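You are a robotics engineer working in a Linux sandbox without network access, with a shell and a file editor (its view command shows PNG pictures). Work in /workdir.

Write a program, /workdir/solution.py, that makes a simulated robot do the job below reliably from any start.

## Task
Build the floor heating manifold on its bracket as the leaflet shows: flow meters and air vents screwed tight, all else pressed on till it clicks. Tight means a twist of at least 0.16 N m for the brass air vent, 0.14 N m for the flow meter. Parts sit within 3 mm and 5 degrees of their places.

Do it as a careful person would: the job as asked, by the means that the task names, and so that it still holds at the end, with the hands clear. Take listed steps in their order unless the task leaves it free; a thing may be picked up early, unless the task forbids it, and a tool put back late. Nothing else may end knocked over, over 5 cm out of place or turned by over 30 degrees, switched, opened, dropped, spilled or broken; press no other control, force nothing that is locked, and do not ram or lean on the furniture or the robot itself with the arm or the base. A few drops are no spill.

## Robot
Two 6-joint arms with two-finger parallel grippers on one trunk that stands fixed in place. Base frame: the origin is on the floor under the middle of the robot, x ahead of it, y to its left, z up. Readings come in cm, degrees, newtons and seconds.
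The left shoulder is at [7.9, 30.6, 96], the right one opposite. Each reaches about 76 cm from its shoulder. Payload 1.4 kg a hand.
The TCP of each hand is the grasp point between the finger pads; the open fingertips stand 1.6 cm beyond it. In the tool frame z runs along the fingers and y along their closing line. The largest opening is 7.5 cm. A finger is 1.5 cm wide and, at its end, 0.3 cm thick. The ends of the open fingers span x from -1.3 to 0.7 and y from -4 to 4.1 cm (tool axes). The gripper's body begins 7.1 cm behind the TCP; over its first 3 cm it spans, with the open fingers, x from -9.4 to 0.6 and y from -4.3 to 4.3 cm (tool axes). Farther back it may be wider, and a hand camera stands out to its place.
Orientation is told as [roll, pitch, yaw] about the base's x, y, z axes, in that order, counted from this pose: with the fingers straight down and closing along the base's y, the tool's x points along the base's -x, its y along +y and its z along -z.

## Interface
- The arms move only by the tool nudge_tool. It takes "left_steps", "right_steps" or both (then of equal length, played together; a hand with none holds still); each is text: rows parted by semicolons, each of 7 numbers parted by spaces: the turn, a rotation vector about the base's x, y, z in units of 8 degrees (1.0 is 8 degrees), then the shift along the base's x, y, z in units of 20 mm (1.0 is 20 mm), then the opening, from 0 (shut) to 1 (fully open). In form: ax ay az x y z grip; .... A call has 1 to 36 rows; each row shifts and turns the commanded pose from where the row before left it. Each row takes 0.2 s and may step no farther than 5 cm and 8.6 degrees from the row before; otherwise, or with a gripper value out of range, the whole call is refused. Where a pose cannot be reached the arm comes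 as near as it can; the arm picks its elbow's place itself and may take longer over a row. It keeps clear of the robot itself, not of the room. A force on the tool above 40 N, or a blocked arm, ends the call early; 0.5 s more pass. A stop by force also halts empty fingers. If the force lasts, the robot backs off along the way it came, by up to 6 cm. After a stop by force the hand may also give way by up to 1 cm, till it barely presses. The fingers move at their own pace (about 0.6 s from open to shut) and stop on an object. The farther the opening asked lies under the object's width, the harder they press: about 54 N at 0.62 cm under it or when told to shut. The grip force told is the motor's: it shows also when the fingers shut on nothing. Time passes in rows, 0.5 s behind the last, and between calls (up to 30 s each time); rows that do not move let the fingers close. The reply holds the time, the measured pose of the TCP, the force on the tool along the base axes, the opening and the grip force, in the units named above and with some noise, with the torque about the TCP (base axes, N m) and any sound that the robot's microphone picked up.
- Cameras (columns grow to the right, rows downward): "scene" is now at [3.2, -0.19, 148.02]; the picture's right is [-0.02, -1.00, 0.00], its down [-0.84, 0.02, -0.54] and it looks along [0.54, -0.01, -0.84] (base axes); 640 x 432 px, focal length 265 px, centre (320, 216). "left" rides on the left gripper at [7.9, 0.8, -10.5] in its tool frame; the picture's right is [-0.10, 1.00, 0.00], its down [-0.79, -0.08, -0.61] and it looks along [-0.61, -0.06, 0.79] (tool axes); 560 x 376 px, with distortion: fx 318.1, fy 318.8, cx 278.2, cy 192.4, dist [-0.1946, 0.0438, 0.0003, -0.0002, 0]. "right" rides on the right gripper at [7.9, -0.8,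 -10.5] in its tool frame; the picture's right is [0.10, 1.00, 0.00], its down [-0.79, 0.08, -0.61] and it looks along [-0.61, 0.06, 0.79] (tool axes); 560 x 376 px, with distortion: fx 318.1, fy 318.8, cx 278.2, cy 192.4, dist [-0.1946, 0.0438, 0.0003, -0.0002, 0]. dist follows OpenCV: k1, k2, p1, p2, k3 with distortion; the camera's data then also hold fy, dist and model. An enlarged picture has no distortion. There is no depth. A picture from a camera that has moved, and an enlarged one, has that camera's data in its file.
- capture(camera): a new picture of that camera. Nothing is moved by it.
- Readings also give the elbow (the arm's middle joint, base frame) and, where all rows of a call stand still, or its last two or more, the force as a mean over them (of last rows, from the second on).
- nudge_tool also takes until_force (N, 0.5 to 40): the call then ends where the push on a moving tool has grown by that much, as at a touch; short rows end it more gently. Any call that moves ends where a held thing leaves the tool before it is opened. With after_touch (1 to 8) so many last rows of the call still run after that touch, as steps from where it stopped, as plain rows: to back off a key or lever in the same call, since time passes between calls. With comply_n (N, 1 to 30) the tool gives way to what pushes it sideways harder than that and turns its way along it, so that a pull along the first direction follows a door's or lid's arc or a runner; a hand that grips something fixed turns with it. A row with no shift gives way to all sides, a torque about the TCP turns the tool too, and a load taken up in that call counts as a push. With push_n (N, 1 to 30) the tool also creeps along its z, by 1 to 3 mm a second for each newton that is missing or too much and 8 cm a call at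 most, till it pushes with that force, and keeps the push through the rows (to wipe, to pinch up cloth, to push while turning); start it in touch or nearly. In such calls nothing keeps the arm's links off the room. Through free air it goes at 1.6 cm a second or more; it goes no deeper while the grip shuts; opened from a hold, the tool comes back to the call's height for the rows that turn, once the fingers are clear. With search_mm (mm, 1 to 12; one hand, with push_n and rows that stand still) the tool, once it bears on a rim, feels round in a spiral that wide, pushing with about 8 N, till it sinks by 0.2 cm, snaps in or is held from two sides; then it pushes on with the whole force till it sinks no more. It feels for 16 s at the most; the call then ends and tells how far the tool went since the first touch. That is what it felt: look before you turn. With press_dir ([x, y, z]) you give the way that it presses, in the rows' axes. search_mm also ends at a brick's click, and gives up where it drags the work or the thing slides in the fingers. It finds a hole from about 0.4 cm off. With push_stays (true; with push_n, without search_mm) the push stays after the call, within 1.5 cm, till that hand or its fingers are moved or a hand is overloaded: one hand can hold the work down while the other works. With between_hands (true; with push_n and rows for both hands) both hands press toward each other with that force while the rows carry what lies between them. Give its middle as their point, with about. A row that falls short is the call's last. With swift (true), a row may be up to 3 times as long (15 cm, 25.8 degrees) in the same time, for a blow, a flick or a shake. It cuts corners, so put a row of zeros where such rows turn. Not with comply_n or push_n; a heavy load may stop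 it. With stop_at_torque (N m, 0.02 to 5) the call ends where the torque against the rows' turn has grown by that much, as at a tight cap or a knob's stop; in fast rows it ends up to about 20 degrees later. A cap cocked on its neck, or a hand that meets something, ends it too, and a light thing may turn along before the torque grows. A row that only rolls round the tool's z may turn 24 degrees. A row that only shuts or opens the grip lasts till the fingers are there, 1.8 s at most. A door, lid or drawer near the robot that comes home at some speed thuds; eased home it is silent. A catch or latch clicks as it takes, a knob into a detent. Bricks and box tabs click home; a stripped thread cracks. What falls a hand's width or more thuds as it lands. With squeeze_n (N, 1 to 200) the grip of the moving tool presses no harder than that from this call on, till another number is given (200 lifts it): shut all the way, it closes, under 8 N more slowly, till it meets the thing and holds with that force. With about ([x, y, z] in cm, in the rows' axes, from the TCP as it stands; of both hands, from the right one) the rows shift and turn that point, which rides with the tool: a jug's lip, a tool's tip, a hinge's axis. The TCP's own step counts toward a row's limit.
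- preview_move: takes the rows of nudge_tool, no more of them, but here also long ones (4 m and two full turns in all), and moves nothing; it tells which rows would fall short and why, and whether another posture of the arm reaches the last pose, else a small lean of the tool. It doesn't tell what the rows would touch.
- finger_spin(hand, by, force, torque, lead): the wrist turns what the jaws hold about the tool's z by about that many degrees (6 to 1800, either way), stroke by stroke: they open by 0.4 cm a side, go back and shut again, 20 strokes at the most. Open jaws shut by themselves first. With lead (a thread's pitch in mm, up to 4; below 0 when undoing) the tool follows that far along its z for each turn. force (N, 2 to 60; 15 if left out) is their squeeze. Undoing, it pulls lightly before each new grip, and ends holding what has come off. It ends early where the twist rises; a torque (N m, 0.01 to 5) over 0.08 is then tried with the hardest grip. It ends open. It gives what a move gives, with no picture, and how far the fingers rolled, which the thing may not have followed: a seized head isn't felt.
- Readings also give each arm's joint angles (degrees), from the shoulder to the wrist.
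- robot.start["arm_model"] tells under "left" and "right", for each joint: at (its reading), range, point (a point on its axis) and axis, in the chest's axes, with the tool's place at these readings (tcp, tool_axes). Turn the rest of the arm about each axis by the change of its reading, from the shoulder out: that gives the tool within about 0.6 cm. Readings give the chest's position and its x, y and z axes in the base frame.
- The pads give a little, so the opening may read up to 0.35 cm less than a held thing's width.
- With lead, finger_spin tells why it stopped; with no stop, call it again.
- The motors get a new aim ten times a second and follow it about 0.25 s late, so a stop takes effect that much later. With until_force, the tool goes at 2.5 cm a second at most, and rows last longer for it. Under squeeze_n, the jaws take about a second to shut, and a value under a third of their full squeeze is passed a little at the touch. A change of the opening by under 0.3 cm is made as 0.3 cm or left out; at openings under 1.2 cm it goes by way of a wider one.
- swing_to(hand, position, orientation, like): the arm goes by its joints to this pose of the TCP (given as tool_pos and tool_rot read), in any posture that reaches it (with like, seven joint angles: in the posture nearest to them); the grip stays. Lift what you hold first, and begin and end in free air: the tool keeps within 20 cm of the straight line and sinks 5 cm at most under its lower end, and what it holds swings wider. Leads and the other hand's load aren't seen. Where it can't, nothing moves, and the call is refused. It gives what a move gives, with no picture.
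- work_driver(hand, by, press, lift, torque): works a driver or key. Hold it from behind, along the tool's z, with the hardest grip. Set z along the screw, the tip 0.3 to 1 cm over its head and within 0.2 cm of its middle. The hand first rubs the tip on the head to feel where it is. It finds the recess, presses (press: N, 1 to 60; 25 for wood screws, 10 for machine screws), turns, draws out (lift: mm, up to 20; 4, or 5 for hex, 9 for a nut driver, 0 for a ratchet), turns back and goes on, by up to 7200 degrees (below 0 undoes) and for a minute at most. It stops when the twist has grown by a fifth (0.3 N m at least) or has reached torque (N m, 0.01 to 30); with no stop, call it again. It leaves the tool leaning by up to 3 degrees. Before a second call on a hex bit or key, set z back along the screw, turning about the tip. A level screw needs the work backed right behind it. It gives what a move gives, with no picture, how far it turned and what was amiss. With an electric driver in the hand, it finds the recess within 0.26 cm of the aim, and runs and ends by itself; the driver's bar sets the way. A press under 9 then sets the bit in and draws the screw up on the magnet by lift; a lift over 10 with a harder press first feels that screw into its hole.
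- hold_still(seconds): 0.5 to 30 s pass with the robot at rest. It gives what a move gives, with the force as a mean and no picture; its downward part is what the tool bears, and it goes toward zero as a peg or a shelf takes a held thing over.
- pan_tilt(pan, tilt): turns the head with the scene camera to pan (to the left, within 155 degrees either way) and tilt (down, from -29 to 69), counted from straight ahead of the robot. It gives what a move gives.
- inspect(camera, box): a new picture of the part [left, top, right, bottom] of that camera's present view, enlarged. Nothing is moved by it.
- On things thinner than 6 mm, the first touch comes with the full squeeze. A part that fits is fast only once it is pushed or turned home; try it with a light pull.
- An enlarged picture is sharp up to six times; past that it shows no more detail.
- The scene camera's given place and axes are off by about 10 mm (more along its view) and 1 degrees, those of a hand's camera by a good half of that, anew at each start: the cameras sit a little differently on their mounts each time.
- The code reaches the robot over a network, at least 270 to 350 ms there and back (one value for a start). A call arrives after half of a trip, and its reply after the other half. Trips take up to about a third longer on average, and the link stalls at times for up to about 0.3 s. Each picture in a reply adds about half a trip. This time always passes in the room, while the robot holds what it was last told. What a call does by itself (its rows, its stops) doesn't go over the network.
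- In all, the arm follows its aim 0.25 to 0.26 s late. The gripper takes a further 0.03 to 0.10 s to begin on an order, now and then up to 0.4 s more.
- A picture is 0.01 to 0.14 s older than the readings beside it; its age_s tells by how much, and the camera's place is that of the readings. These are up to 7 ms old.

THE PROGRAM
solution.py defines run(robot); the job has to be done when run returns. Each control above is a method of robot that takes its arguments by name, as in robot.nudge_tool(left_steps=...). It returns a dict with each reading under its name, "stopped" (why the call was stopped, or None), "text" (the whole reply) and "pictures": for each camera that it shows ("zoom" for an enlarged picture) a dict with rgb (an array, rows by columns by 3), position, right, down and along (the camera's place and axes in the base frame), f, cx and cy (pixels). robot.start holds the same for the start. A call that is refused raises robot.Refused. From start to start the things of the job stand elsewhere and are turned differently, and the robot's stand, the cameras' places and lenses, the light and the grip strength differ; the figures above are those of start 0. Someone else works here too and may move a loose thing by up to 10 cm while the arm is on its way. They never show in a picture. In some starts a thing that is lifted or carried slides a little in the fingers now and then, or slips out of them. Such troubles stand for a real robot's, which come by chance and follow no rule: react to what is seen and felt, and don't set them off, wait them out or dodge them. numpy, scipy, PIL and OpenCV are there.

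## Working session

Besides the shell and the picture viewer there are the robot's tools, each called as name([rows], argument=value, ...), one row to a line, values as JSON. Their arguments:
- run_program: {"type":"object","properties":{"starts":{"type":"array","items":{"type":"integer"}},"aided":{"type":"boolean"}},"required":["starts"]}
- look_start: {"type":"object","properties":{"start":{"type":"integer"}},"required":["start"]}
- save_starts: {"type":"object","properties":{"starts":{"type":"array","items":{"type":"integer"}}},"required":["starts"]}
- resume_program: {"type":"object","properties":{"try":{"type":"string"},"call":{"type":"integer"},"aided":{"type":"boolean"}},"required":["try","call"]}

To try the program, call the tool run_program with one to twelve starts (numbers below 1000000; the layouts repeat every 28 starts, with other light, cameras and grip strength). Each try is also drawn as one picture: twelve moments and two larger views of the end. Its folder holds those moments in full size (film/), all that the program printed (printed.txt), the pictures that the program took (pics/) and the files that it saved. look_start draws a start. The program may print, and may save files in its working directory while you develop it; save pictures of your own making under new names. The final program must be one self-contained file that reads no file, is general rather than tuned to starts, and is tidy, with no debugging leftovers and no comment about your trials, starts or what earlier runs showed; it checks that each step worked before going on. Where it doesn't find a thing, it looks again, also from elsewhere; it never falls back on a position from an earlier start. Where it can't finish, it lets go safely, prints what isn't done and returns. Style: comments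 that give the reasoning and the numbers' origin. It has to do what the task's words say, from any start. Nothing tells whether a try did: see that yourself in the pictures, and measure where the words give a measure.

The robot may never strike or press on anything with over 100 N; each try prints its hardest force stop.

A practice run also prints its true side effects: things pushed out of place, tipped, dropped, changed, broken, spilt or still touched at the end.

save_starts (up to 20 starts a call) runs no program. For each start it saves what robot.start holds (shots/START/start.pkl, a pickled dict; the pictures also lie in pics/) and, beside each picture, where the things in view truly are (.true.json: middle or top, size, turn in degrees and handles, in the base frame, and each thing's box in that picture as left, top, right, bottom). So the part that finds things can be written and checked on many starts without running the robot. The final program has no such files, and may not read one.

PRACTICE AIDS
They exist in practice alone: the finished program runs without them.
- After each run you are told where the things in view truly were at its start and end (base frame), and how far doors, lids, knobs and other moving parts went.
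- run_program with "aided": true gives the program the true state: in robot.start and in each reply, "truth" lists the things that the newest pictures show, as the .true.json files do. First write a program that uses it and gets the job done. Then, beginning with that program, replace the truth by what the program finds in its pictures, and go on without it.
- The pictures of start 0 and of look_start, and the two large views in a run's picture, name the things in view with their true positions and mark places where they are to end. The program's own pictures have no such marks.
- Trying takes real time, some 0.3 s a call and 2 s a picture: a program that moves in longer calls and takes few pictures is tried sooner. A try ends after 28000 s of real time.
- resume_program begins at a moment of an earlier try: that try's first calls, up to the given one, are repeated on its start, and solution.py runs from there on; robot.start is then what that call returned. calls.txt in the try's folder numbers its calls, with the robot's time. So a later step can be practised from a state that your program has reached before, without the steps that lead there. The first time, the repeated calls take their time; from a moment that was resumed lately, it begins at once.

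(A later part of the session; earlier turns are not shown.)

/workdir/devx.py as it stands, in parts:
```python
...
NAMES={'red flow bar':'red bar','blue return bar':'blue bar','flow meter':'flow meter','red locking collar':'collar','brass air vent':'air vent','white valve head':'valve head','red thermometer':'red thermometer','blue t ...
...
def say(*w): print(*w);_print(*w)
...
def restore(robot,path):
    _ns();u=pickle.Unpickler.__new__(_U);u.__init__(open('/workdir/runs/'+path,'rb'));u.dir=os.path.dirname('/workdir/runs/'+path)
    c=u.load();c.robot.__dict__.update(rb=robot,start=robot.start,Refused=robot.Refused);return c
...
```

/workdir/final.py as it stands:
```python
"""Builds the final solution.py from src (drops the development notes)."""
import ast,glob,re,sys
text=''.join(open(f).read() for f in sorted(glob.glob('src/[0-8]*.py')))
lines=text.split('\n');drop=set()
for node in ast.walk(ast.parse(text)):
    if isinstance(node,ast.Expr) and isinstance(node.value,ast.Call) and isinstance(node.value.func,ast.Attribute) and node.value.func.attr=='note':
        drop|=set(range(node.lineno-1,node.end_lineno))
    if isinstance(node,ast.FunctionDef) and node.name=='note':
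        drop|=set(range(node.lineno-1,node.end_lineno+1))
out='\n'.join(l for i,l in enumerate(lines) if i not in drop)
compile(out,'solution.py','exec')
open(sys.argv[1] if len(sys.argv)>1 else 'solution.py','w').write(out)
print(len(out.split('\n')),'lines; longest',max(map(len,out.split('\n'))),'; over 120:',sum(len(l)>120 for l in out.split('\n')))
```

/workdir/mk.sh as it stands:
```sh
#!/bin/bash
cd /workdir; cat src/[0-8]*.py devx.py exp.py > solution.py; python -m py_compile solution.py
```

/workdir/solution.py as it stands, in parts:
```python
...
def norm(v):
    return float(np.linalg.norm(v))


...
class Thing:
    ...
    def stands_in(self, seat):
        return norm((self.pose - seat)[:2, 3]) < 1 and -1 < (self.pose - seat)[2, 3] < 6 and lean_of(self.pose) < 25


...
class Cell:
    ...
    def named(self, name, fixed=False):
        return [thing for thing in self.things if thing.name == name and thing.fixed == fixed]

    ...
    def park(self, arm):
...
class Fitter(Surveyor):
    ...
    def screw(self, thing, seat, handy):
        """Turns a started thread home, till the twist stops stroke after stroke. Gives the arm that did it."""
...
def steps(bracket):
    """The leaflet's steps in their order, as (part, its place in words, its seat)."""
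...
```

run_program(starts=[210,211,212,213,214,215,216,217,218,219,220,221])

```text
start 210: the program ran to its end; ended at 1956 s after 877 calls; force stops 0; side effects: none; picture: runs/066_start210/film.png
truly, at the start (base frame, cm): red flow bar middle [48.9, 29.2, 78.3], turned 10.0 degrees; blue return bar middle [50.3, 21.3, 78.3], turned 10.0 degrees; flow meter middle [66.5, -29.6, 78.6], turned -101.0 degrees; flow meter middle [65.3, -35.5, 78.6], turned -101.0 degrees; flow meter middle [64.2, -41.4, 78.6], turned -101.0 degrees; red locking collar middle [44.0, 11.6, 74.9], turned -78.0 degrees; red locking collar middle [41.3, 1.5, 74.9], turned -125.0 degrees; red locking collar middle [45.1, -15.2, 74.9], turned -106.0 degrees; brass air vent middle [60.6, -28.5, 78.3], turned -101.0 degrees; brass air vent middle [58.3, -40.2, 78.3], turned -101.0 degrees; white valve head middle [43.7, -21.0, 76.7], turned -91.0 degrees; white valve head middle [40.6, -27.2, 76.7], turned -106.0 degrees; white valve head middle [42.7, -40.5, 76.7], turned -102.0 degrees; red thermometer middle [54.2, -27.2, 75.8], turned -101.0 degrees; blue thermometer middle [51.9, -39.0, 75.8], turned -101.0 degrees; bar rest middle [50.3, 25.4, 75.3], turned -80.0 degrees
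truly, at the end (base frame, cm): red flow bar middle [62.5, -0.8, 84.3], turned -90.0 degrees; blue return bar middle [52.5, -0.8, 80.3], turned -90.0 degrees; flow meter middle [62.5, -1.5, 89.0], turned -63.0 degrees; flow meter middle [62.5, -7.0, 89.0], turned -34.0 degrees; flow meter middle [62.5, 4.0, 89.0], turned -83.0 degrees; red locking collar middle [62.5, 4.0, 87.9], turned -122.0 degrees; red locking collar middle [62.5, -1.5, 87.9], turned -108.0 degrees; red locking collar middle [62.5, -7.0, 87.9], turned -59.0 degrees; brass air vent middle [62.6, -13.3, 88.7], turned -71.0 degrees; brass air vent middle [52.5, -13.3, 84.7], turned -115.0 degrees; white valve head middle [52.5, 4.0, 84.9], turned -38.0 degrees; white valve head middle [52.5, -1.5, 84.9], turned -106.0 degrees; white valve head middle [52.5, -7.0, 84.9], turned -102.0 degrees; red thermometer middle [62.5, 10.3, 87.5], turned -49.0 degrees; blue thermometer middle [52.5, 10.3, 83.5], turned -86.0 degrees; bar rest middle [50.3, 25.4, 75.3], turned -80.0 degrees
The manifold is built.

start 211: the program ran to its end; ended at 2030 s after 910 calls; force stops 0; side effects: none; picture: runs/066_start211/film.png
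truly, at the start (base frame, cm): red flow bar middle [52.2, 30.7, 78.3], turned -5.0 degrees; blue return bar middle [51.5, 22.8, 78.3], turned -5.0 degrees; flow meter middle [64.9, -29.6, 78.6], turned -97.0 degrees; flow meter middle [64.2, -35.6, 78.6], turned -97.0 degrees; flow meter middle [63.5, -41.5, 78.6], turned -97.0 degrees; red locking collar middle [42.0, 7.5, 74.9], turned -73.0 degrees; red locking collar middle [45.9, 0.3, 74.9], turned -85.0 degrees; red locking collar middle [42.2, -8.1, 74.9], turned -93.0 degrees; brass air vent middle [58.9, -28.9, 78.3], turned -97.0 degrees; brass air vent middle [57.5, -40.8, 78.3], turned -97.0 degrees; white valve head middle [53.1, -20.3, 76.7], turned -58.0 degrees; white valve head middle [40.8, -27.6, 76.7], turned -107.0 degrees; white valve head middle [43.6, -35.9, 76.7], turned -77.0 degrees; red thermometer middle [52.5, -28.2, 75.8], turned -97.0 degrees; blue thermometer middle [51.1, -40.1, 75.8], turned -97.0 degrees; bar rest middle [52.6, 26.7, 75.3], turned -95.0 degrees
truly, at the end (base frame, cm): red flow bar middle [62.5, -0.8, 84.3], turned -90.0 degrees; blue return bar middle [52.5, -0.8, 80.3], turned -90.0 degrees; flow meter middle [62.5, -1.5, 89.0], turned -47.0 degrees; flow meter middle [62.5, 4.0, 89.0], turned -27.0 degrees; flow meter middle [62.5, -7.0, 89.0], turned -73.0 degrees; red locking collar middle [62.5, -7.0, 87.9], turned -114.0 degrees; red locking collar middle [62.5, 4.0, 87.9], turned -108.0 degrees; red locking collar middle [62.5, -1.5, 87.9], turned -84.0 degrees; brass air vent middle [62.6, -13.3, 88.7], turned -21.0 degrees; brass air vent middle [52.5, -13.3, 84.7], turned -104.0 degrees; white valve head middle [52.5, -1.5, 84.9], turned -42.0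 degrees; white valve head middle [52.5, 4.0, 84.9], turned -106.0 degrees; white valve head middle [52.4, -7.0, 84.9], turned -38.0 degrees; red thermometer middle [62.4, 10.3, 87.5], turned -102.0 degrees; blue thermometer middle [52.5, 10.3, 83.5], turned -118.0 degrees; bar rest middle [52.6, 26.7, 75.3], turned -94.0 degrees
red thermometer, red bar: left arm stopped in row 4 (left hand): the held thing left the tool; the commanded pose is now the measured one
The manifold is built.

start 212: the program ran to its end; ended at 1952 s after 864 calls; force stops 0; side effects: none; picture: runs/066_start212/film.png
truly, at the start (base frame, cm): red flow bar middle [53.8, 36.1, 78.3], turned 10.0 degrees; blue return bar middle [55.1, 28.2, 78.3], turned 10.0 degrees; flow meter middle [66.5, -24.9, 78.6], turned -101.0 degrees; flow meter middle [65.4, -30.8, 78.6], turned -101.0 degrees; flow meter middle [64.3, -36.7, 78.6], turned -101.0 degrees; red locking collar middle [43.8, 7.3, 74.9], turned -94.0 degrees; red locking collar middle [44.2, -2.6, 74.9], turned -64.0 degrees; red locking collar middle [40.7, -9.8, 74.9], turned -65.0 degrees; brass air vent middle [60.6, -23.7, 78.3], turned -101.0 degrees; brass air vent middle [58.4, -35.5, 78.3], turned -101.0 degrees; white valve head middle [42.4, -20.2, 76.7], turned -108.0 degrees; white valve head middle [41.6, -29.8, 76.7], turned -70.0 degrees; white valve head middle [42.1, -36.0, 76.7], turned -89.0 degrees; red thermometer middle [54.3, -22.5, 75.8], turned -101.0 degrees; blue thermometer middle [52.0, -34.3, 75.8], turned -101.0 degrees
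truly, at the end (base frame, cm): red flow bar middle [62.5, -0.8, 84.3], turned -90.0 degrees; blue return bar middle [52.5, -0.8, 80.3], turned -90.0 degrees; flow meter middle [62.5, 4.0, 89.0], turned -65.0 degrees; flow meter middle [62.5, -1.5, 89.0], turned -22.0 degrees; flow meter middle [62.5, -7.0, 89.0], turned -97.0 degrees; red locking collar middle [62.5, 4.0, 87.9], turned -80.0 degrees; red locking collar middle [62.5, -1.5, 87.9], turned -48.0 degrees; red locking collar middle [62.5, -7.0, 87.9], turned -59.0 degrees; brass air vent middle [62.5, -13.3, 88.7], turned -61.0 degrees; brass air vent middle [52.5, -13.3, 84.7], turned -87.0 degrees; white valve head middle [52.5, 4.0, 84.9], turned -71.0 degrees; white valve head middle [52.4, -1.6, 84.9], turned -16.0 degrees; white valve head middle [52.5, -7.0, 84.9], turned -36.0 degrees; red thermometer middle [62.5, 10.3, 87.5], turned -101.0 degrees; blue thermometer middle [52.5, 10.3, 83.5], turned -79.0 degrees; bar rest middle [55.2, 32.3, 75.3], turned -80.0 degrees
The manifold is built.

start 213: the program ran to its end; ended at 2022 s after 861 calls; force stops 0; side effects: none; picture: runs/066_start213/film.png
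truly, at the start (base frame, cm): red flow bar middle [53.0, 31.8, 78.3], turned 24.0 degrees; blue return bar middle [56.2, 24.5, 78.3], turned 24.0 degrees; flow meter middle [62.9, -21.2, 78.6], turned -75.0 degrees; flow meter middle [64.5, -27.0, 78.6], turned -75.0 degrees; flow meter middle [66.0, -32.8, 78.6], turned -75.0 degrees; red locking collar middle [44.3, 4.1, 74.9], turned -94.0 degrees; red locking collar middle [44.5, -3.1, 74.9], turned -111.0 degrees; red locking collar middle [42.5, -14.9, 74.9], turned -82.0 degrees; brass air vent middle [57.1, -22.8, 78.3], turned -75.0 degrees; brass air vent middle [60.3, -34.3, 78.3], turned -75.0 degrees; white valve head middle [41.1, -20.8, 76.7], turned -79.0 degrees; white valve head middle [42.1, -30.2, 76.7], turned -104.0 degrees; white valve head middle [40.9, -39.6, 76.7], turned -94.0 degrees; red thermometer middle [50.8, -24.5, 75.8], turned -75.0 degrees; blue thermometer middle [54.0, -36.1, 75.8], turned -75.0 degrees; bar rest middle [55.3, 28.5, 75.3], turned -66.0 degrees
truly, at the end (base frame, cm): red flow bar middle [62.5, -0.8, 84.3], turned -90.0 degrees; blue return bar middle [52.5, -0.8, 80.3], turned -90.0 degrees; flow meter middle [62.5, 4.0, 89.0], turned -72.0 degrees; flow meter middle [62.5, -1.5, 89.0], turned -39.0 degrees; flow meter middle [62.5, -7.0, 89.0], turned -15.0 degrees; red locking collar middle [62.5, 4.0, 87.9], turned -81.0 degrees; red locking collar middle [62.5, -1.5, 87.9], turned -89.0 degrees; red locking collar middle [62.5, -7.0, 87.9], turned -47.0 degrees; brass air vent middle [62.5, -13.3, 88.7], turned -75.0 degrees; brass air vent middle [52.4, -13.3, 84.7], turned -52.0 degrees; white valve head middle [52.5, 4.0, 84.9], turned -42.0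 degrees; white valve head middle [52.5, -1.5, 84.8], turned -104.0 degrees; white valve head middle [52.5, -7.0, 84.9], turned -95.0 degrees; red thermometer middle [62.5, 10.3, 87.5], turned -37.0 degrees; blue thermometer middle [52.6, 10.3, 83.5], turned -67.0 degrees; bar rest middle [55.3, 28.5, 75.3], turned -66.0 degrees
The manifold is built.

start 214: the program ran to its end; ended at 2057 s after 885 calls; force stops 0; side effects: none; picture: runs/066_start214/film.png
truly, at the start (base frame, cm): red flow bar middle [48.8, 32.0, 78.3], turned 5.0 degrees; blue return bar middle [49.5, 24.0, 78.3], turned 5.0 degrees; flow meter middle [68.1, -26.7, 78.6], turned -86.0 degrees; flow meter middle [68.5, -32.7, 78.6], turned -86.0 degrees; flow meter middle [69.0, -38.7, 78.6], turned -86.0 degrees; red locking collar middle [46.3, 6.7, 74.9], turned -118.0 degrees; red locking collar middle [42.6, -1.6, 74.9], turned -104.0 degrees; red locking collar middle [42.0, -13.6, 74.9], turned -69.0 degrees; brass air vent middle [62.1, -27.2, 78.3], turned -86.0 degrees; brass air vent middle [63.0, -39.2, 78.3], turned -86.0 degrees; white valve head middle [40.6, -21.6, 76.7], turned -86.0 degrees; white valve head middle [47.2, -29.1, 76.7], turned -103.0 degrees; white valve head middle [48.9, -40.5, 76.7], turned -82.0 degrees; red thermometer middle [55.6, -27.7, 75.8], turned -86.0 degrees; blue thermometer middle [56.5, -39.6, 75.8], turned -86.0 degrees; bar rest middle [49.9, 28.1, 75.3], turned -85.0 degrees
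truly, at the end (base frame, cm): red flow bar middle [62.5, -0.8, 84.3], turned -90.0 degrees; blue return bar middle [52.5, -0.8, 80.3], turned -90.0 degrees; flow meter middle [62.5, -1.5, 89.0], turned -18.0 degrees; flow meter middle [62.5, 4.0, 89.0], turned -42.0 degrees; flow meter middle [62.5, -7.0, 89.0], turned -11.0 degrees; red locking collar middle [62.5, 4.0, 87.9], turned -140.0 degrees; red locking collar middle [62.5, -1.5, 87.9], turned -81.0 degrees; red locking collar middle [62.5, -7.0, 87.9], turned -24.0 degrees; brass air vent middle [62.5, -13.3, 88.7], turned -49.0 degrees; brass air vent middle [52.5, -13.3, 84.7], turned -102.0 degrees; white valve head middle [52.5, 4.0, 84.9], turned -49.0 degrees; white valve head middle [52.5, -1.5, 84.8], turned -52.0 degrees; white valve head middle [52.5, -7.1, 84.9], turned -30.0 degrees; red thermometer middle [62.5, 10.3, 87.5], turned -63.0 degrees; blue thermometer middle [52.5, 10.3, 83.5], turned -55.0 degrees; bar rest middle [49.9, 28.1, 75.3], turned -85.0 degrees
The manifold is built.

start 215: the program ran to its end; ended at 1917 s after 861 calls; force stops 0; side effects: none; picture: runs/066_start215/film.png
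truly, at the start (base frame, cm): red flow bar middle [54.7, 30.3, 78.3], turned -20.0 degrees; blue return bar middle [52.0, 22.8, 78.3], turned -20.0 degrees; flow meter middle [66.8, -22.0, 78.6], turned -90.0 degrees; flow meter middle [66.8, -28.0, 78.6], turned -90.0 degrees; flow meter middle [66.7, -34.0, 78.6], turned -90.0 degrees; red locking collar middle [43.8, 6.6, 74.9], turned -97.0 degrees; red locking collar middle [44.4, -1.2, 74.9], turned -83.0 degrees; red locking collar middle [44.6, -8.1, 74.9], turned -80.0 degrees; brass air vent middle [60.8, -21.9, 78.3], turned -90.0 degrees; brass air vent middle [60.7, -33.9, 78.3], turned -90.0 degrees; white valve head middle [44.2, -21.5, 76.7], turned -111.0 degrees; white valve head middle [42.6, -27.7, 76.7], turned -86.0 degrees; white valve head middle [43.7, -41.1, 76.7], turned -77.0 degrees; red thermometer middle [54.3, -21.9, 75.8], turned -90.0 degrees; blue thermometer middle [54.2, -33.9, 75.8], turned -90.0 degrees; bar rest middle [54.1, 26.3, 75.3], turned -110.0 degrees
truly, at the end (base frame, cm): red flow bar middle [62.5, -0.8, 84.3], turned -90.0 degrees; blue return bar middle [52.5, -0.8, 80.3], turned -90.0 degrees; flow meter middle [62.5, -1.5, 89.0], turned -55.0 degrees; flow meter middle [62.5, 4.0, 89.0], turned -29.0 degrees; flow meter middle [62.5, -7.0, 89.0], turned -61.0 degrees; red locking collar middle [62.5, -7.0, 87.9], turned -106.0 degrees; red locking collar middle [62.5, 4.0, 87.9], turned -83.0 degrees; red locking collar middle [62.5, -1.5, 87.9], turned -74.0 degrees; brass air vent middle [62.5, -13.3, 88.7], turned -70.0 degrees; brass air vent middle [52.5, -13.3, 84.7], turned -39.0 degrees; white valve head middle [52.5, 4.0, 84.8], turned -59.0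 degrees; white valve head middle [52.5, -1.5, 84.9], turned -35.0 degrees; white valve head middle [52.5, -7.0, 84.9], turned -25.0 degrees; red thermometer middle [62.5, 10.3, 87.5], turned -135.0 degrees; blue thermometer middle [52.5, 10.3, 83.6], turned -76.0 degrees; bar rest middle [54.1, 26.3, 75.3], turned -110.0 degrees
The manifold is built.

start 216: the program ran to its end; ended at 1960 s after 892 calls; force stops 0; side effects: none; picture: runs/066_start216/film.png
truly, at the start (base frame, cm): red flow bar middle [54.1, 35.0, 78.3], turned -17.0 degrees; blue return bar middle [51.7, 27.4, 78.3], turned -17.0 degrees; flow meter middle [69.7, -26.8, 78.6], turned -90.0 degrees; flow meter middle [69.7, -32.8, 78.6], turned -90.0 degrees; flow meter middle [69.7, -38.8, 78.6], turned -90.0 degrees; red locking collar middle [43.8, 5.5, 74.9], turned -111.0 degrees; red locking collar middle [40.0, 0.0, 74.9], turned -84.0 degrees; red locking collar middle [40.5, -10.4, 74.9], turned -85.0 degrees; brass air vent middle [63.7, -26.7, 78.3], turned -90.0 degrees; white valve head middle [54.2, -19.4, 76.7], turned -107.0 degrees; white valve head middle [46.7, -23.3, 76.7], turned -58.0 degrees; white valve head middle [45.3, -36.5, 76.7], turned -115.0 degrees; red thermometer middle [57.2, -26.7, 75.8], turned -90.0 degrees; bar rest middle [53.6, 31.0, 75.3], turned -107.0 degrees; drilled parts block middle [63.5, -32.7, 75.1], turned -90.0 degrees
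truly, at the end (base frame, cm): red flow bar middle [62.5, -0.8, 84.3], turned -90.0 degrees; blue return bar middle [52.5, -0.8, 80.3], turned -90.0 degrees; flow meter middle [62.5, -1.5, 89.0], turned -58.0 degrees; flow meter middle [62.5, 4.0, 89.0], turned -37.0 degrees; flow meter middle [62.5, -7.0, 89.0], turned -69.0 degrees; red locking collar middle [62.5, 4.0, 87.9], turned -84.0 degrees; red locking collar middle [62.5, -1.5, 87.9], turned -77.0 degrees; red locking collar middle [62.5, -7.0, 87.9], turned -79.0 degrees; brass air vent middle [62.5, -13.3, 88.7], turned -69.0 degrees; brass air vent middle [52.4, -13.3, 84.7], turned -97.0 degrees; white valve head middle [52.5, -7.0, 84.8], turned -147.0 degrees; white valve head middle [52.6, 4.0, 84.9], turned -58.0 degrees; white valve head middle [52.4, -1.5, 84.9], turned -116.0 degrees; red thermometer middle [62.5, 10.3, 87.5], turned -55.0 degrees; blue thermometer middle [52.6, 10.3, 83.5], turned -75.0 degrees; bar rest middle [53.6, 31.0, 75.3], turned -107.0 degrees
The manifold is built.

start 217: the program ran to its end; ended at 2016 s after 901 calls; force stops 0; side effects: none; picture: runs/066_start217/film.png
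truly, at the start (base frame, cm): red flow bar middle [56.9, 34.4, 78.3], turned -22.0 degrees; blue return bar middle [53.8, 27.0, 78.3], turned -22.0 degrees; flow meter middle [64.7, -24.7, 78.6], turned -96.0 degrees; flow meter middle [64.0, -30.6, 78.6], turned -96.0 degrees; flow meter middle [63.4, -36.6, 78.6], turned -96.0 degrees; red locking collar middle [43.5, 10.1, 74.9], turned -59.0 degrees; red locking collar middle [45.7, -1.1, 74.9], turned -83.0 degrees; red locking collar middle [42.4, -12.4, 74.9], turned -105.0 degrees; brass air vent middle [58.7, -24.0, 78.3], turned -96.0 degrees; brass air vent middle [57.4, -36.0, 78.3], turned -96.0 degrees; white valve head middle [41.2, -21.3, 76.7], turned -97.0 degrees; white valve head middle [42.2, -29.0, 76.7], turned -84.0 degrees; white valve head middle [43.6, -35.3, 76.7], turned -73.0 degrees; red thermometer middle [52.2, -23.3, 75.8], turned -96.0 degrees; blue thermometer middle [51.0, -35.3, 75.8], turned -96.0 degrees
truly, at the end (base frame, cm): red flow bar middle [62.5, -0.8, 84.3], turned -90.0 degrees; blue return bar middle [52.5, -0.8, 80.3], turned -90.0 degrees; flow meter middle [62.5, -1.5, 89.0], turned -56.0 degrees; flow meter middle [62.5, 4.0, 89.0], turned -39.0 degrees; flow meter middle [62.5, -7.0, 89.0], turned -102.0 degrees; red locking collar middle [62.5, -1.5, 87.9], turned -45.0 degrees; red locking collar middle [62.5, 4.0, 87.9], turned -105.0 degrees; red locking collar middle [62.5, -7.0, 87.9], turned -76.0 degrees; brass air vent middle [62.5, -13.3, 88.7], turned -12.0 degrees; brass air vent middle [52.5, -13.3, 84.7], turned -126.0 degrees; white valve head middle [52.4, 4.0, 84.9], turned -45.0 degrees; white valve head middle [52.5, -7.0, 84.9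], turned -5.0 degrees; white valve head middle [52.5, -1.5, 84.8], turned -86.0 degrees; red thermometer middle [62.5, 10.3, 87.5], turned -88.0 degrees; blue thermometer middle [52.5, 10.3, 83.5], turned -89.0 degrees; bar rest middle [56.1, 30.4, 75.3], turned -112.0 degrees
valve head, middle boss: right arm stopped in row 6 (right hand): the held thing left the tool; the commanded pose is now the measured one
The manifold is built.

start 218: the program ran to its end; ended at 2221 s after 967 calls; force stops 0; side effects: none; picture: runs/066_start218/film.png
truly, at the start (base frame, cm): red flow bar middle [50.1, 28.2, 78.3], turned 7.0 degrees; blue return bar middle [51.0, 20.3, 78.3], turned 7.0 degrees; flow meter middle [63.8, -27.6, 78.6], turned -67.0 degrees; flow meter middle [66.1, -33.2, 78.6], turned -67.0 degrees; flow meter middle [68.4, -38.7, 78.6], turned -67.0 degrees; red locking collar middle [41.2, 3.6, 74.9], turned -75.0 degrees; red locking collar middle [44.7, -3.6, 74.9], turned -90.0 degrees; red locking collar middle [46.3, -12.8, 74.9], turned -96.0 degrees; brass air vent middle [58.3, -29.9, 78.3], turned -67.0 degrees; white valve head middle [44.5, -21.6, 76.7], turned -72.0 degrees; white valve head middle [40.8, -34.6, 76.7], turned -59.0 degrees; white valve head middle [44.0, -44.2, 76.7], turned -97.0 degrees; red thermometer middle [52.3, -32.4, 75.8], turned -67.0 degrees; bar rest middle [51.3, 24.4, 75.3], turned -83.0 degrees; drilled parts block middle [60.3, -35.6, 75.1], turned -67.0 degrees
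truly, at the end (base frame, cm): red flow bar middle [62.5, -5.8, 84.3], turned -90.0 degrees; blue return bar middle [52.5, -5.8, 80.3], turned -90.0 degrees; flow meter middle [62.5, -1.0, 89.0], turned 2.0 degrees; flow meter middle [62.5, -6.5, 89.0], turned -49.0 degrees; flow meter middle [62.5, -12.0, 89.0], turned -30.0 degrees; red locking collar middle [62.5, -12.0, 87.9], turned -85.0 degrees; red locking collar middle [62.5, -1.0, 87.9], turned -121.0 degrees; red locking collar middle [62.5, -6.5, 87.9], turned -90.0 degrees; brass air vent middle [62.5, -18.3, 88.7], turned -67.0 degrees; brass air vent middle [52.5, -18.3, 84.7], turned -8.0 degrees; white valve head middle [52.5, -1.0, 84.8], turned -35.0 degrees; white valve head middle [52.4, -6.5, 84.9], turned -23.0 degrees; white valve head middle [52.5, -12.0, 84.8], turned -46.0 degrees; red thermometer middle [62.5, 5.3, 87.5], turned -46.0 degrees; blue thermometer middle [52.5, 5.3, 83.5], turned -68.0 degrees; bar rest middle [51.3, 24.4, 75.3], turned -83.0 degrees
valve head, left boss: the valve head does not go in
valve head, middle boss: right arm stopped in row 23 (right hand): the held thing left the tool; the commanded pose is now the measured one
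The manifold is built.

start 219: the program ran to its end; ended at 2101 s after 937 calls; force stops 0; side effects: none; picture: runs/066_start219/film.png
truly, at the start (base frame, cm): red flow bar middle [53.1, 35.5, 78.3], turned 12.0 degrees; blue return bar middle [54.7, 27.7, 78.3], turned 12.0 degrees; flow meter middle [64.2, -26.8, 78.6], turned -92.0 degrees; flow meter middle [64.0, -32.8, 78.6], turned -92.0 degrees; flow meter middle [63.8, -38.8, 78.6], turned -92.0 degrees; red locking collar middle [46.3, 11.9, 74.9], turned -117.0 degrees; red locking collar middle [40.1, 0.6, 74.9], turned -102.0 degrees; red locking collar middle [46.0, -13.6, 74.9], turned -110.0 degrees; brass air vent middle [58.2, -26.6, 78.3], turned -92.0 degrees; brass air vent middle [57.8, -38.6, 78.3], turned -92.0 degrees; white valve head middle [43.6, -22.3, 76.7], turned -120.0 degrees; white valve head middle [43.3, -29.0, 76.7], turned -86.0 degrees; white valve head middle [41.0, -40.3, 76.7], turned -102.0 degrees; red thermometer middle [51.7, -26.3, 75.8], turned -92.0 degrees; blue thermometer middle [51.3, -38.3, 75.8], turned -92.0 degrees; bar rest middle [54.6, 31.8, 75.3], turned -78.0 degrees
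truly, at the end (base frame, cm): red flow bar middle [62.5, -0.8, 84.3], turned -90.0 degrees; blue return bar middle [52.5, -0.8, 80.3], turned -90.0 degrees; flow meter middle [62.5, 4.0, 89.0], turned -9.0 degrees; flow meter middle [62.5, -1.5, 89.0], turned -23.0 degrees; flow meter middle [62.5, -7.0, 89.0], turned -66.0 degrees; red locking collar middle [62.5, 4.0, 87.9], turned 174.0 degrees; red locking collar middle [62.5, -7.0, 87.9], turned -111.0 degrees; red locking collar middle [62.5, -1.5, 87.9], turned -96.0 degrees; brass air vent middle [62.6, -13.3, 88.7], turned -76.0 degrees; brass air vent middle [52.5, -13.3, 84.7], turned -52.0 degrees; white valve head middle [52.5, 4.0, 84.9], turned -82.0 degrees; white valve head middle [52.5, -1.5, 84.8], turned -50.0 degrees; white valve head middle [52.5, -7.0, 84.9], turned -65.0 degrees; red thermometer middle [62.4, 10.3, 87.5], turned -91.0 degrees; blue thermometer middle [52.5, 10.3, 83.5], turned -91.0 degrees; bar rest middle [54.6, 31.8, 75.3], turned -78.0 degrees
collar, left meter: left arm stopped in row 7 (left hand): the held thing left the tool; the commanded pose is now the measured one
collar, left meter: left arm stopped in row 4 (left hand): the held thing left the tool; the commanded pose is now the measured one
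The manifold is built.

start 220: the program ran to its end; ended at 1930 s after 870 calls; force stops 0; side effects: none; picture: runs/066_start220/film.png
truly, at the start (base frame, cm): red flow bar middle [53.1, 31.2, 78.3], turned -13.0 degrees; blue return bar middle [51.3, 23.4, 78.3], turned -13.0 degrees; flow meter middle [67.1, -22.4, 78.6], turned -90.0 degrees; flow meter middle [67.1, -28.4, 78.6], turned -90.0 degrees; flow meter middle [67.2, -34.4, 78.6], turned -90.0 degrees; red locking collar middle [40.4, 8.7, 74.9], turned -101.0 degrees; red locking collar middle [44.4, -2.5, 74.9], turned -63.0 degrees; red locking collar middle [43.6, -15.9, 74.9], turned -62.0 degrees; brass air vent middle [61.1, -22.5, 78.3], turned -90.0 degrees; brass air vent middle [61.2, -34.5, 78.3], turned -90.0 degrees; white valve head middle [46.0, -23.4, 76.7], turned -93.0 degrees; white valve head middle [42.0, -29.5, 76.7], turned -94.0 degrees; white valve head middle [42.6, -36.4, 76.7], turned -107.0 degrees; red thermometer middle [54.6, -22.5, 75.8], turned -90.0 degrees; blue thermometer middle [54.7, -34.5, 75.8], turned -90.0 degrees; bar rest middle [52.9, 27.1, 75.3], turned -103.0 degrees
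truly, at the end (base frame, cm): red flow bar middle [62.5, -0.8, 84.3], turned -90.0 degrees; blue return bar middle [52.5, -0.8, 80.3], turned -90.0 degrees; flow meter middle [62.5, -1.5, 89.0], turned -62.0 degrees; flow meter middle [62.5, 4.0, 89.0], turned -35.0 degrees; flow meter middle [62.5, -7.0, 89.0], turned -67.0 degrees; red locking collar middle [62.5, -7.0, 87.9], turned -116.0 degrees; red locking collar middle [62.5, 4.0, 87.9], turned -85.0 degrees; red locking collar middle [62.5, -1.5, 87.9], turned -24.0 degrees; brass air vent middle [62.5, -13.3, 88.7], turned -79.0 degrees; brass air vent middle [52.5, -13.3, 84.7], turned -112.0 degrees; white valve head middle [52.5, 4.0, 84.9], turned -42.0 degrees; white valve head middle [52.5, -1.5, 84.8], turned -43.0 degrees; white valve head middle [52.5, -7.0, 84.8], turned -109.0 degrees; red thermometer middle [62.5, 10.3, 87.5], turned -113.0 degrees; blue thermometer middle [52.5, 10.3, 83.5], turned -83.0 degrees; bar rest middle [52.9, 27.1, 75.3], turned -103.0 degrees
The manifold is built.

start 221: the program ran to its end; ended at 1854 s after 827 calls; force stops 0; side effects: none; picture: runs/066_start221/film.png
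truly, at the start (base frame, cm): red flow bar middle [47.1, 28.3, 78.3], turned 13.0 degrees; blue return bar middle [49.0, 20.6, 78.3], turned 13.0 degrees; flow meter middle [60.8, -27.7, 78.6], turned -97.0 degrees; flow meter middle [60.1, -33.7, 78.6], turned -97.0 degrees; flow meter middle [59.4, -39.7, 78.6], turned -97.0 degrees; red locking collar middle [40.0, 3.6, 74.9], turned -84.0 degrees; red locking collar middle [37.5, -2.3, 74.9], turned -85.0 degrees; red locking collar middle [38.0, -9.3, 74.9], turned -107.0 degrees; brass air vent middle [54.8, -27.0, 78.3], turned -97.0 degrees; brass air vent middle [53.4, -39.0, 78.3], turned -97.0 degrees; white valve head middle [39.2, -20.8, 76.7], turned -103.0 degrees; white valve head middle [37.4, -26.8, 76.7], turned -87.0 degrees; white valve head middle [36.0, -43.7, 76.7], turned -86.0 degrees; red thermometer middle [48.4, -26.3, 75.8], turned -97.0 degrees; blue thermometer middle [47.0, -38.2, 75.8], turned -97.0 degrees; drilled parts block middle [53.9, -33.0, 75.1], turned -97.0 degrees
truly, at the end (base frame, cm): red flow bar middle [57.5, -5.8, 84.3], turned -90.0 degrees; blue return bar middle [47.5, -5.8, 80.3], turned -90.0 degrees; flow meter middle [57.5, -6.5, 89.0], turned -79.0 degrees; flow meter middle [57.5, -1.0, 89.0], turned -32.0 degrees; flow meter middle [57.5, -12.0, 89.0], turned -8.0 degrees; red locking collar middle [57.5, -1.0, 87.9], turned -90.0 degrees; red locking collar middle [57.5, -12.0, 87.9], turned -87.0 degrees; red locking collar middle [57.5, -6.5, 87.9], turned -110.0 degrees; brass air vent middle [57.6, -18.3, 88.7], turned -77.0 degrees; brass air vent middle [47.6, -18.3, 84.7], turned -140.0 degrees; white valve head middle [47.4, -1.0,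 84.9], turned -53.0 degrees; white valve head middle [47.5, -6.5, 84.8], turned -36.0 degrees; white valve head middle [47.5, -12.1, 84.9], turned 3.0 degrees; red thermometer middle [57.4, 5.3, 87.5], turned -114.0 degrees; blue thermometer middle [47.4, 5.3, 83.5], turned -106.0 degrees; bar rest middle [48.8, 24.6, 75.3], turned -77.0 degrees
The manifold is built.
```

```bash
cd /workdir; cmp solution.py tmp/solution_065.py && echo same; cat tmp/exp_res.py; for s in 141 144 147; do grep "CHECKPOINT 6" runs/064_start$s/log.txt; done
cat > tmp/exp_tight.py <<'E'
def go(robot):
    c=restore(robot,CK)
    def yaw(name,seat):
        for a in c.arms.values(): c.park(a)
        c.robot.capture(camera='scene')
        t=min([t for t in c.robot.truth if NAMES.get(t['name'])==name],key=lambda t:norm(np.array(t['centre'][:2])-seat[:2,3]))
        return t['yaw'],t['foot_top_z'][0],t['tilt']
    for name,where,seat in c.steps[2:7]:
        thing=[t for t in c.named(name,True) if t.stands_in(seat)][0]
        a=yaw(name,seat);c.things.remove(thing);thing.fixed=False;c.things.append(thing)
        c.screw(thing,seat,None);thing.fixed=True
        say('TIGHT?',name,where,a,'->',yaw(name,seat))
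E
( cat tmp/exp_tight.py; echo "CK='064_start141/ck_6.pkl'" ) > exp.py; ./mk.sh
```

```text
same
def go(robot):
    import glob
    c=restore(robot,CK)
    for i in STEPS: c.do_step(*c.steps[i])
    say('t',c.robot.t)
CHECKPOINT 6 624
CHECKPOINT 6 611
CHECKPOINT 6 612
```

resume_program(try="064_start141", call=624, aided=true)

```text
start 141: the program ran to its end; ended at 1701 s after 146 calls; force stops 0; side effects: none; picture: runs/067_start141/film.png
truly, at the start (base frame, cm): red flow bar middle [53.3, 22.6, 78.3], turned 10.0 degrees; blue return bar middle [54.7, 14.7, 78.3], turned 10.0 degrees; flow meter middle [65.4, -30.2, 78.6], turned -86.0 degrees; flow meter middle [65.8, -36.1, 78.6], turned -86.0 degrees; flow meter middle [66.2, -42.1, 78.6], turned -86.0 degrees; red locking collar middle [40.6, 3.2, 74.9], turned -101.0 degrees; red locking collar middle [42.8, -4.1, 74.9], turned -114.0 degrees; red locking collar middle [42.6, -11.0, 74.9], turned -109.0 degrees; brass air vent middle [59.4, -30.6, 78.3], turned -86.0 degrees; brass air vent middle [60.2, -42.5, 78.3], turned -86.0 degrees; white valve head middle [42.2, -22.3, 76.7], turned -60.0 degrees; white valve head middle [43.1, -33.1, 76.7], turned -110.0 degrees; white valve head middle [43.5, -40.4, 76.7], turned -86.0 degrees; red thermometer middle [52.9, -31.0, 75.8], turned -86.0 degrees; blue thermometer middle [53.7, -43.0, 75.8], turned -86.0 degrees; bar rest middle [54.7, 18.8, 75.3], turned -80.0 degrees
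truly, at the end (base frame, cm): red flow bar middle [62.5, -5.8, 84.3], turned -90.0 degrees; blue return bar middle [52.5, -5.8, 80.3], turned -90.0 degrees; flow meter middle [62.5, -1.0, 89.0], turned -62.0 degrees; flow meter middle [62.5, -6.5, 89.0], turned -31.0 degrees; flow meter middle [62.5, -12.0, 89.0], turned -34.0 degrees; red locking collar middle [40.6, 3.2, 74.9], turned -101.0 degrees; red locking collar middle [42.8, -4.1, 74.9], turned -114.0 degrees; red locking collar middle [42.6, -11.0, 74.9], turned -109.0 degrees; brass air vent middle [62.5, -18.3, 88.7], turned -28.0 degrees; brass air vent middle [52.5, -18.3, 84.7], turned -86.0 degrees; white valve head middle [42.2, -22.3, 76.7], turned -60.0 degrees; white valve head middle [43.1, -33.1, 76.7], turned -110.0 degrees; white valve head middle [43.5, -40.4, 76.7], turned -86.0 degrees; red thermometer middle [52.9, -31.0, 75.8], turned -86.0 degrees; blue thermometer middle [53.7, -43.0, 75.8], turned -86.0 degrees; bar rest middle [54.7, 18.8, 75.3], turned -80.0 degrees
TIGHT? flow meter left socket (-62.0, 85.8, 0) -> (-62.0, 85.8, 0)
TIGHT? flow meter middle socket (-31.0, 85.8, 0) -> (-31.0, 85.8, 0)
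TIGHT? flow meter right socket (-33.0, 85.8, 0) -> (-34.0, 85.8, 0)
TIGHT? air vent red bar (-28.0, 85.8, 0) -> (-28.0, 85.8, 0)
TIGHT? air vent blue bar (-86.0, 81.8, 0) -> (-86.0, 81.8, 0)
```

```bash
cd /workdir; ( cat tmp/exp_tight.py; echo "CK='064_start147/ck_6.pkl'" ) > exp.py; ./mk.sh; grep turned runs/067_start141/log.txt | cut -c1-100 | head -16
```

```text
[635 1465]   turned 2.21 True [-0.11, -0.1, -0.29] 2.49
[641 1473]   turned 2.45 True [-0.12, -0.11, -0.25] 2.49
[647 1483]   turned 33.95 False [0.04, 0.15, 0.54] 2.52
[664 1516]   turned 2.64 True [-0.18, -0.02, -0.28] 2.46
[670 1524]   turned 2.67 True [-0.14, -0.03, -0.28] 2.46
[676 1533]   turned 33.68 False [-0.09, 0.16, 0.41] 2.49
[693 1565]   turned 2.96 True [-0.17, -0.03, -0.26] 2.49
[699 1573]   turned 3.2 True [-0.05, -0.01, -0.27] 2.49
[705 1582]   turned 33.89 False [-0.02, 0.03, 0.55] 2.52
[722 1617]   turned 1.4 True [0.01, -0.11, -0.27] 3.21
[728 1625]   turned 1.93 True [0.03, 0.04, -0.31] 3.21
[734 1635]   turned 34.74 False [-0.03, 0.04, 0.43] 3.24
[751 1671]   turned 2.48 True [-0.08, -0.15, -0.25] 3.21
[757 1679]   turned 2.09 True [-0.09, -0.15, -0.25] 3.21
[763 1688]   turned 33.64 False [-0.04, 0.03, 0.5] 3.24
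```

resume_program(try="064_start147", call=612, aided=true)

```text
start 147: the program ran to its end; ended at 1668 s after 150 calls; force stops 0; side effects: none; picture: runs/068_start147/film.png
truly, at the start (base frame, cm): red flow bar middle [48.5, 21.2, 78.3], turned 4.0 degrees; blue return bar middle [49.0, 13.2, 78.3], turned 4.0 degrees; flow meter middle [66.2, -32.8, 78.6], turned -105.0 degrees; flow meter middle [64.6, -38.6, 78.6], turned -105.0 degrees; flow meter middle [63.1, -44.4, 78.6], turned -105.0 degrees; red locking collar middle [46.2, 1.0, 74.9], turned -59.0 degrees; red locking collar middle [45.6, -7.5, 74.9], turned -102.0 degrees; red locking collar middle [39.5, -3.9, 74.9], turned -86.0 degrees; brass air vent middle [60.4, -31.3, 78.3], turned -105.0 degrees; brass air vent middle [57.3, -42.9, 78.3], turned -105.0 degrees; white valve head middle [43.1, -20.9, 76.7], turned -116.0 degrees; white valve head middle [41.1, -33.7, 76.7], turned -73.0 degrees; white valve head middle [42.4, -40.9, 76.7], turned -87.0 degrees; red thermometer middle [54.1, -29.7, 75.8], turned -105.0 degrees; blue thermometer middle [51.0, -41.3, 75.8], turned -105.0 degrees; bar rest middle [49.5, 17.3, 75.3], turned -86.0 degrees
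truly, at the end (base frame, cm): red flow bar middle [62.5, -5.8, 84.3], turned -90.0 degrees; blue return bar middle [52.5, -5.8, 80.3], turned -90.0 degrees; flow meter middle [62.5, -1.0, 89.0], turned -56.0 degrees; flow meter middle [62.5, -6.5, 89.0], turned -28.0 degrees; flow meter middle [62.5, -12.0, 89.0], turned -67.0 degrees; red locking collar middle [46.2, 1.0, 74.9], turned -59.0 degrees; red locking collar middle [45.6, -7.5, 74.9], turned -102.0 degrees; red locking collar middle [39.5, -3.9, 74.9], turned -86.0 degrees; brass air vent middle [62.5, -18.3, 88.7], turned -40.0 degrees; brass air vent middle [52.5, -18.3, 84.7], turned -99.0 degrees; white valve head middle [43.1, -20.9, 76.7], turned -116.0 degrees; white valve head middle [41.1, -33.7, 76.7], turned -73.0 degrees; white valve head middle [42.4, -40.9, 76.7], turned -87.0 degrees; red thermometer middle [54.1, -29.6, 75.8], turned -105.0 degrees; blue thermometer middle [51.0, -41.2, 75.8], turned -105.0 degrees; drilled parts block middle [58.6, -37.0, 75.1], turned -105.0 degrees
TIGHT? flow meter left socket (-56.0, 85.8, 0) -> (-56.0, 85.8, 0)
TIGHT? flow meter middle socket (-28.0, 85.8, 0) -> (-28.0, 85.8, 0)
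TIGHT? flow meter right socket (-67.0, 85.8, 0) -> (-67.0, 85.8, 0)
TIGHT? air vent red bar (-40.0, 85.8, 0) -> (-40.0, 85.8, 0)
TIGHT? air vent blue bar (-99.0, 81.8, 0) -> (-99.0, 81.8, 0)
```

```bash
cd /workdir; python final.py; cmp solution.py tmp/solution_065.py && echo "final restored"
```

```text
2256 lines; longest 120 ; over 120: 0
final restored
```

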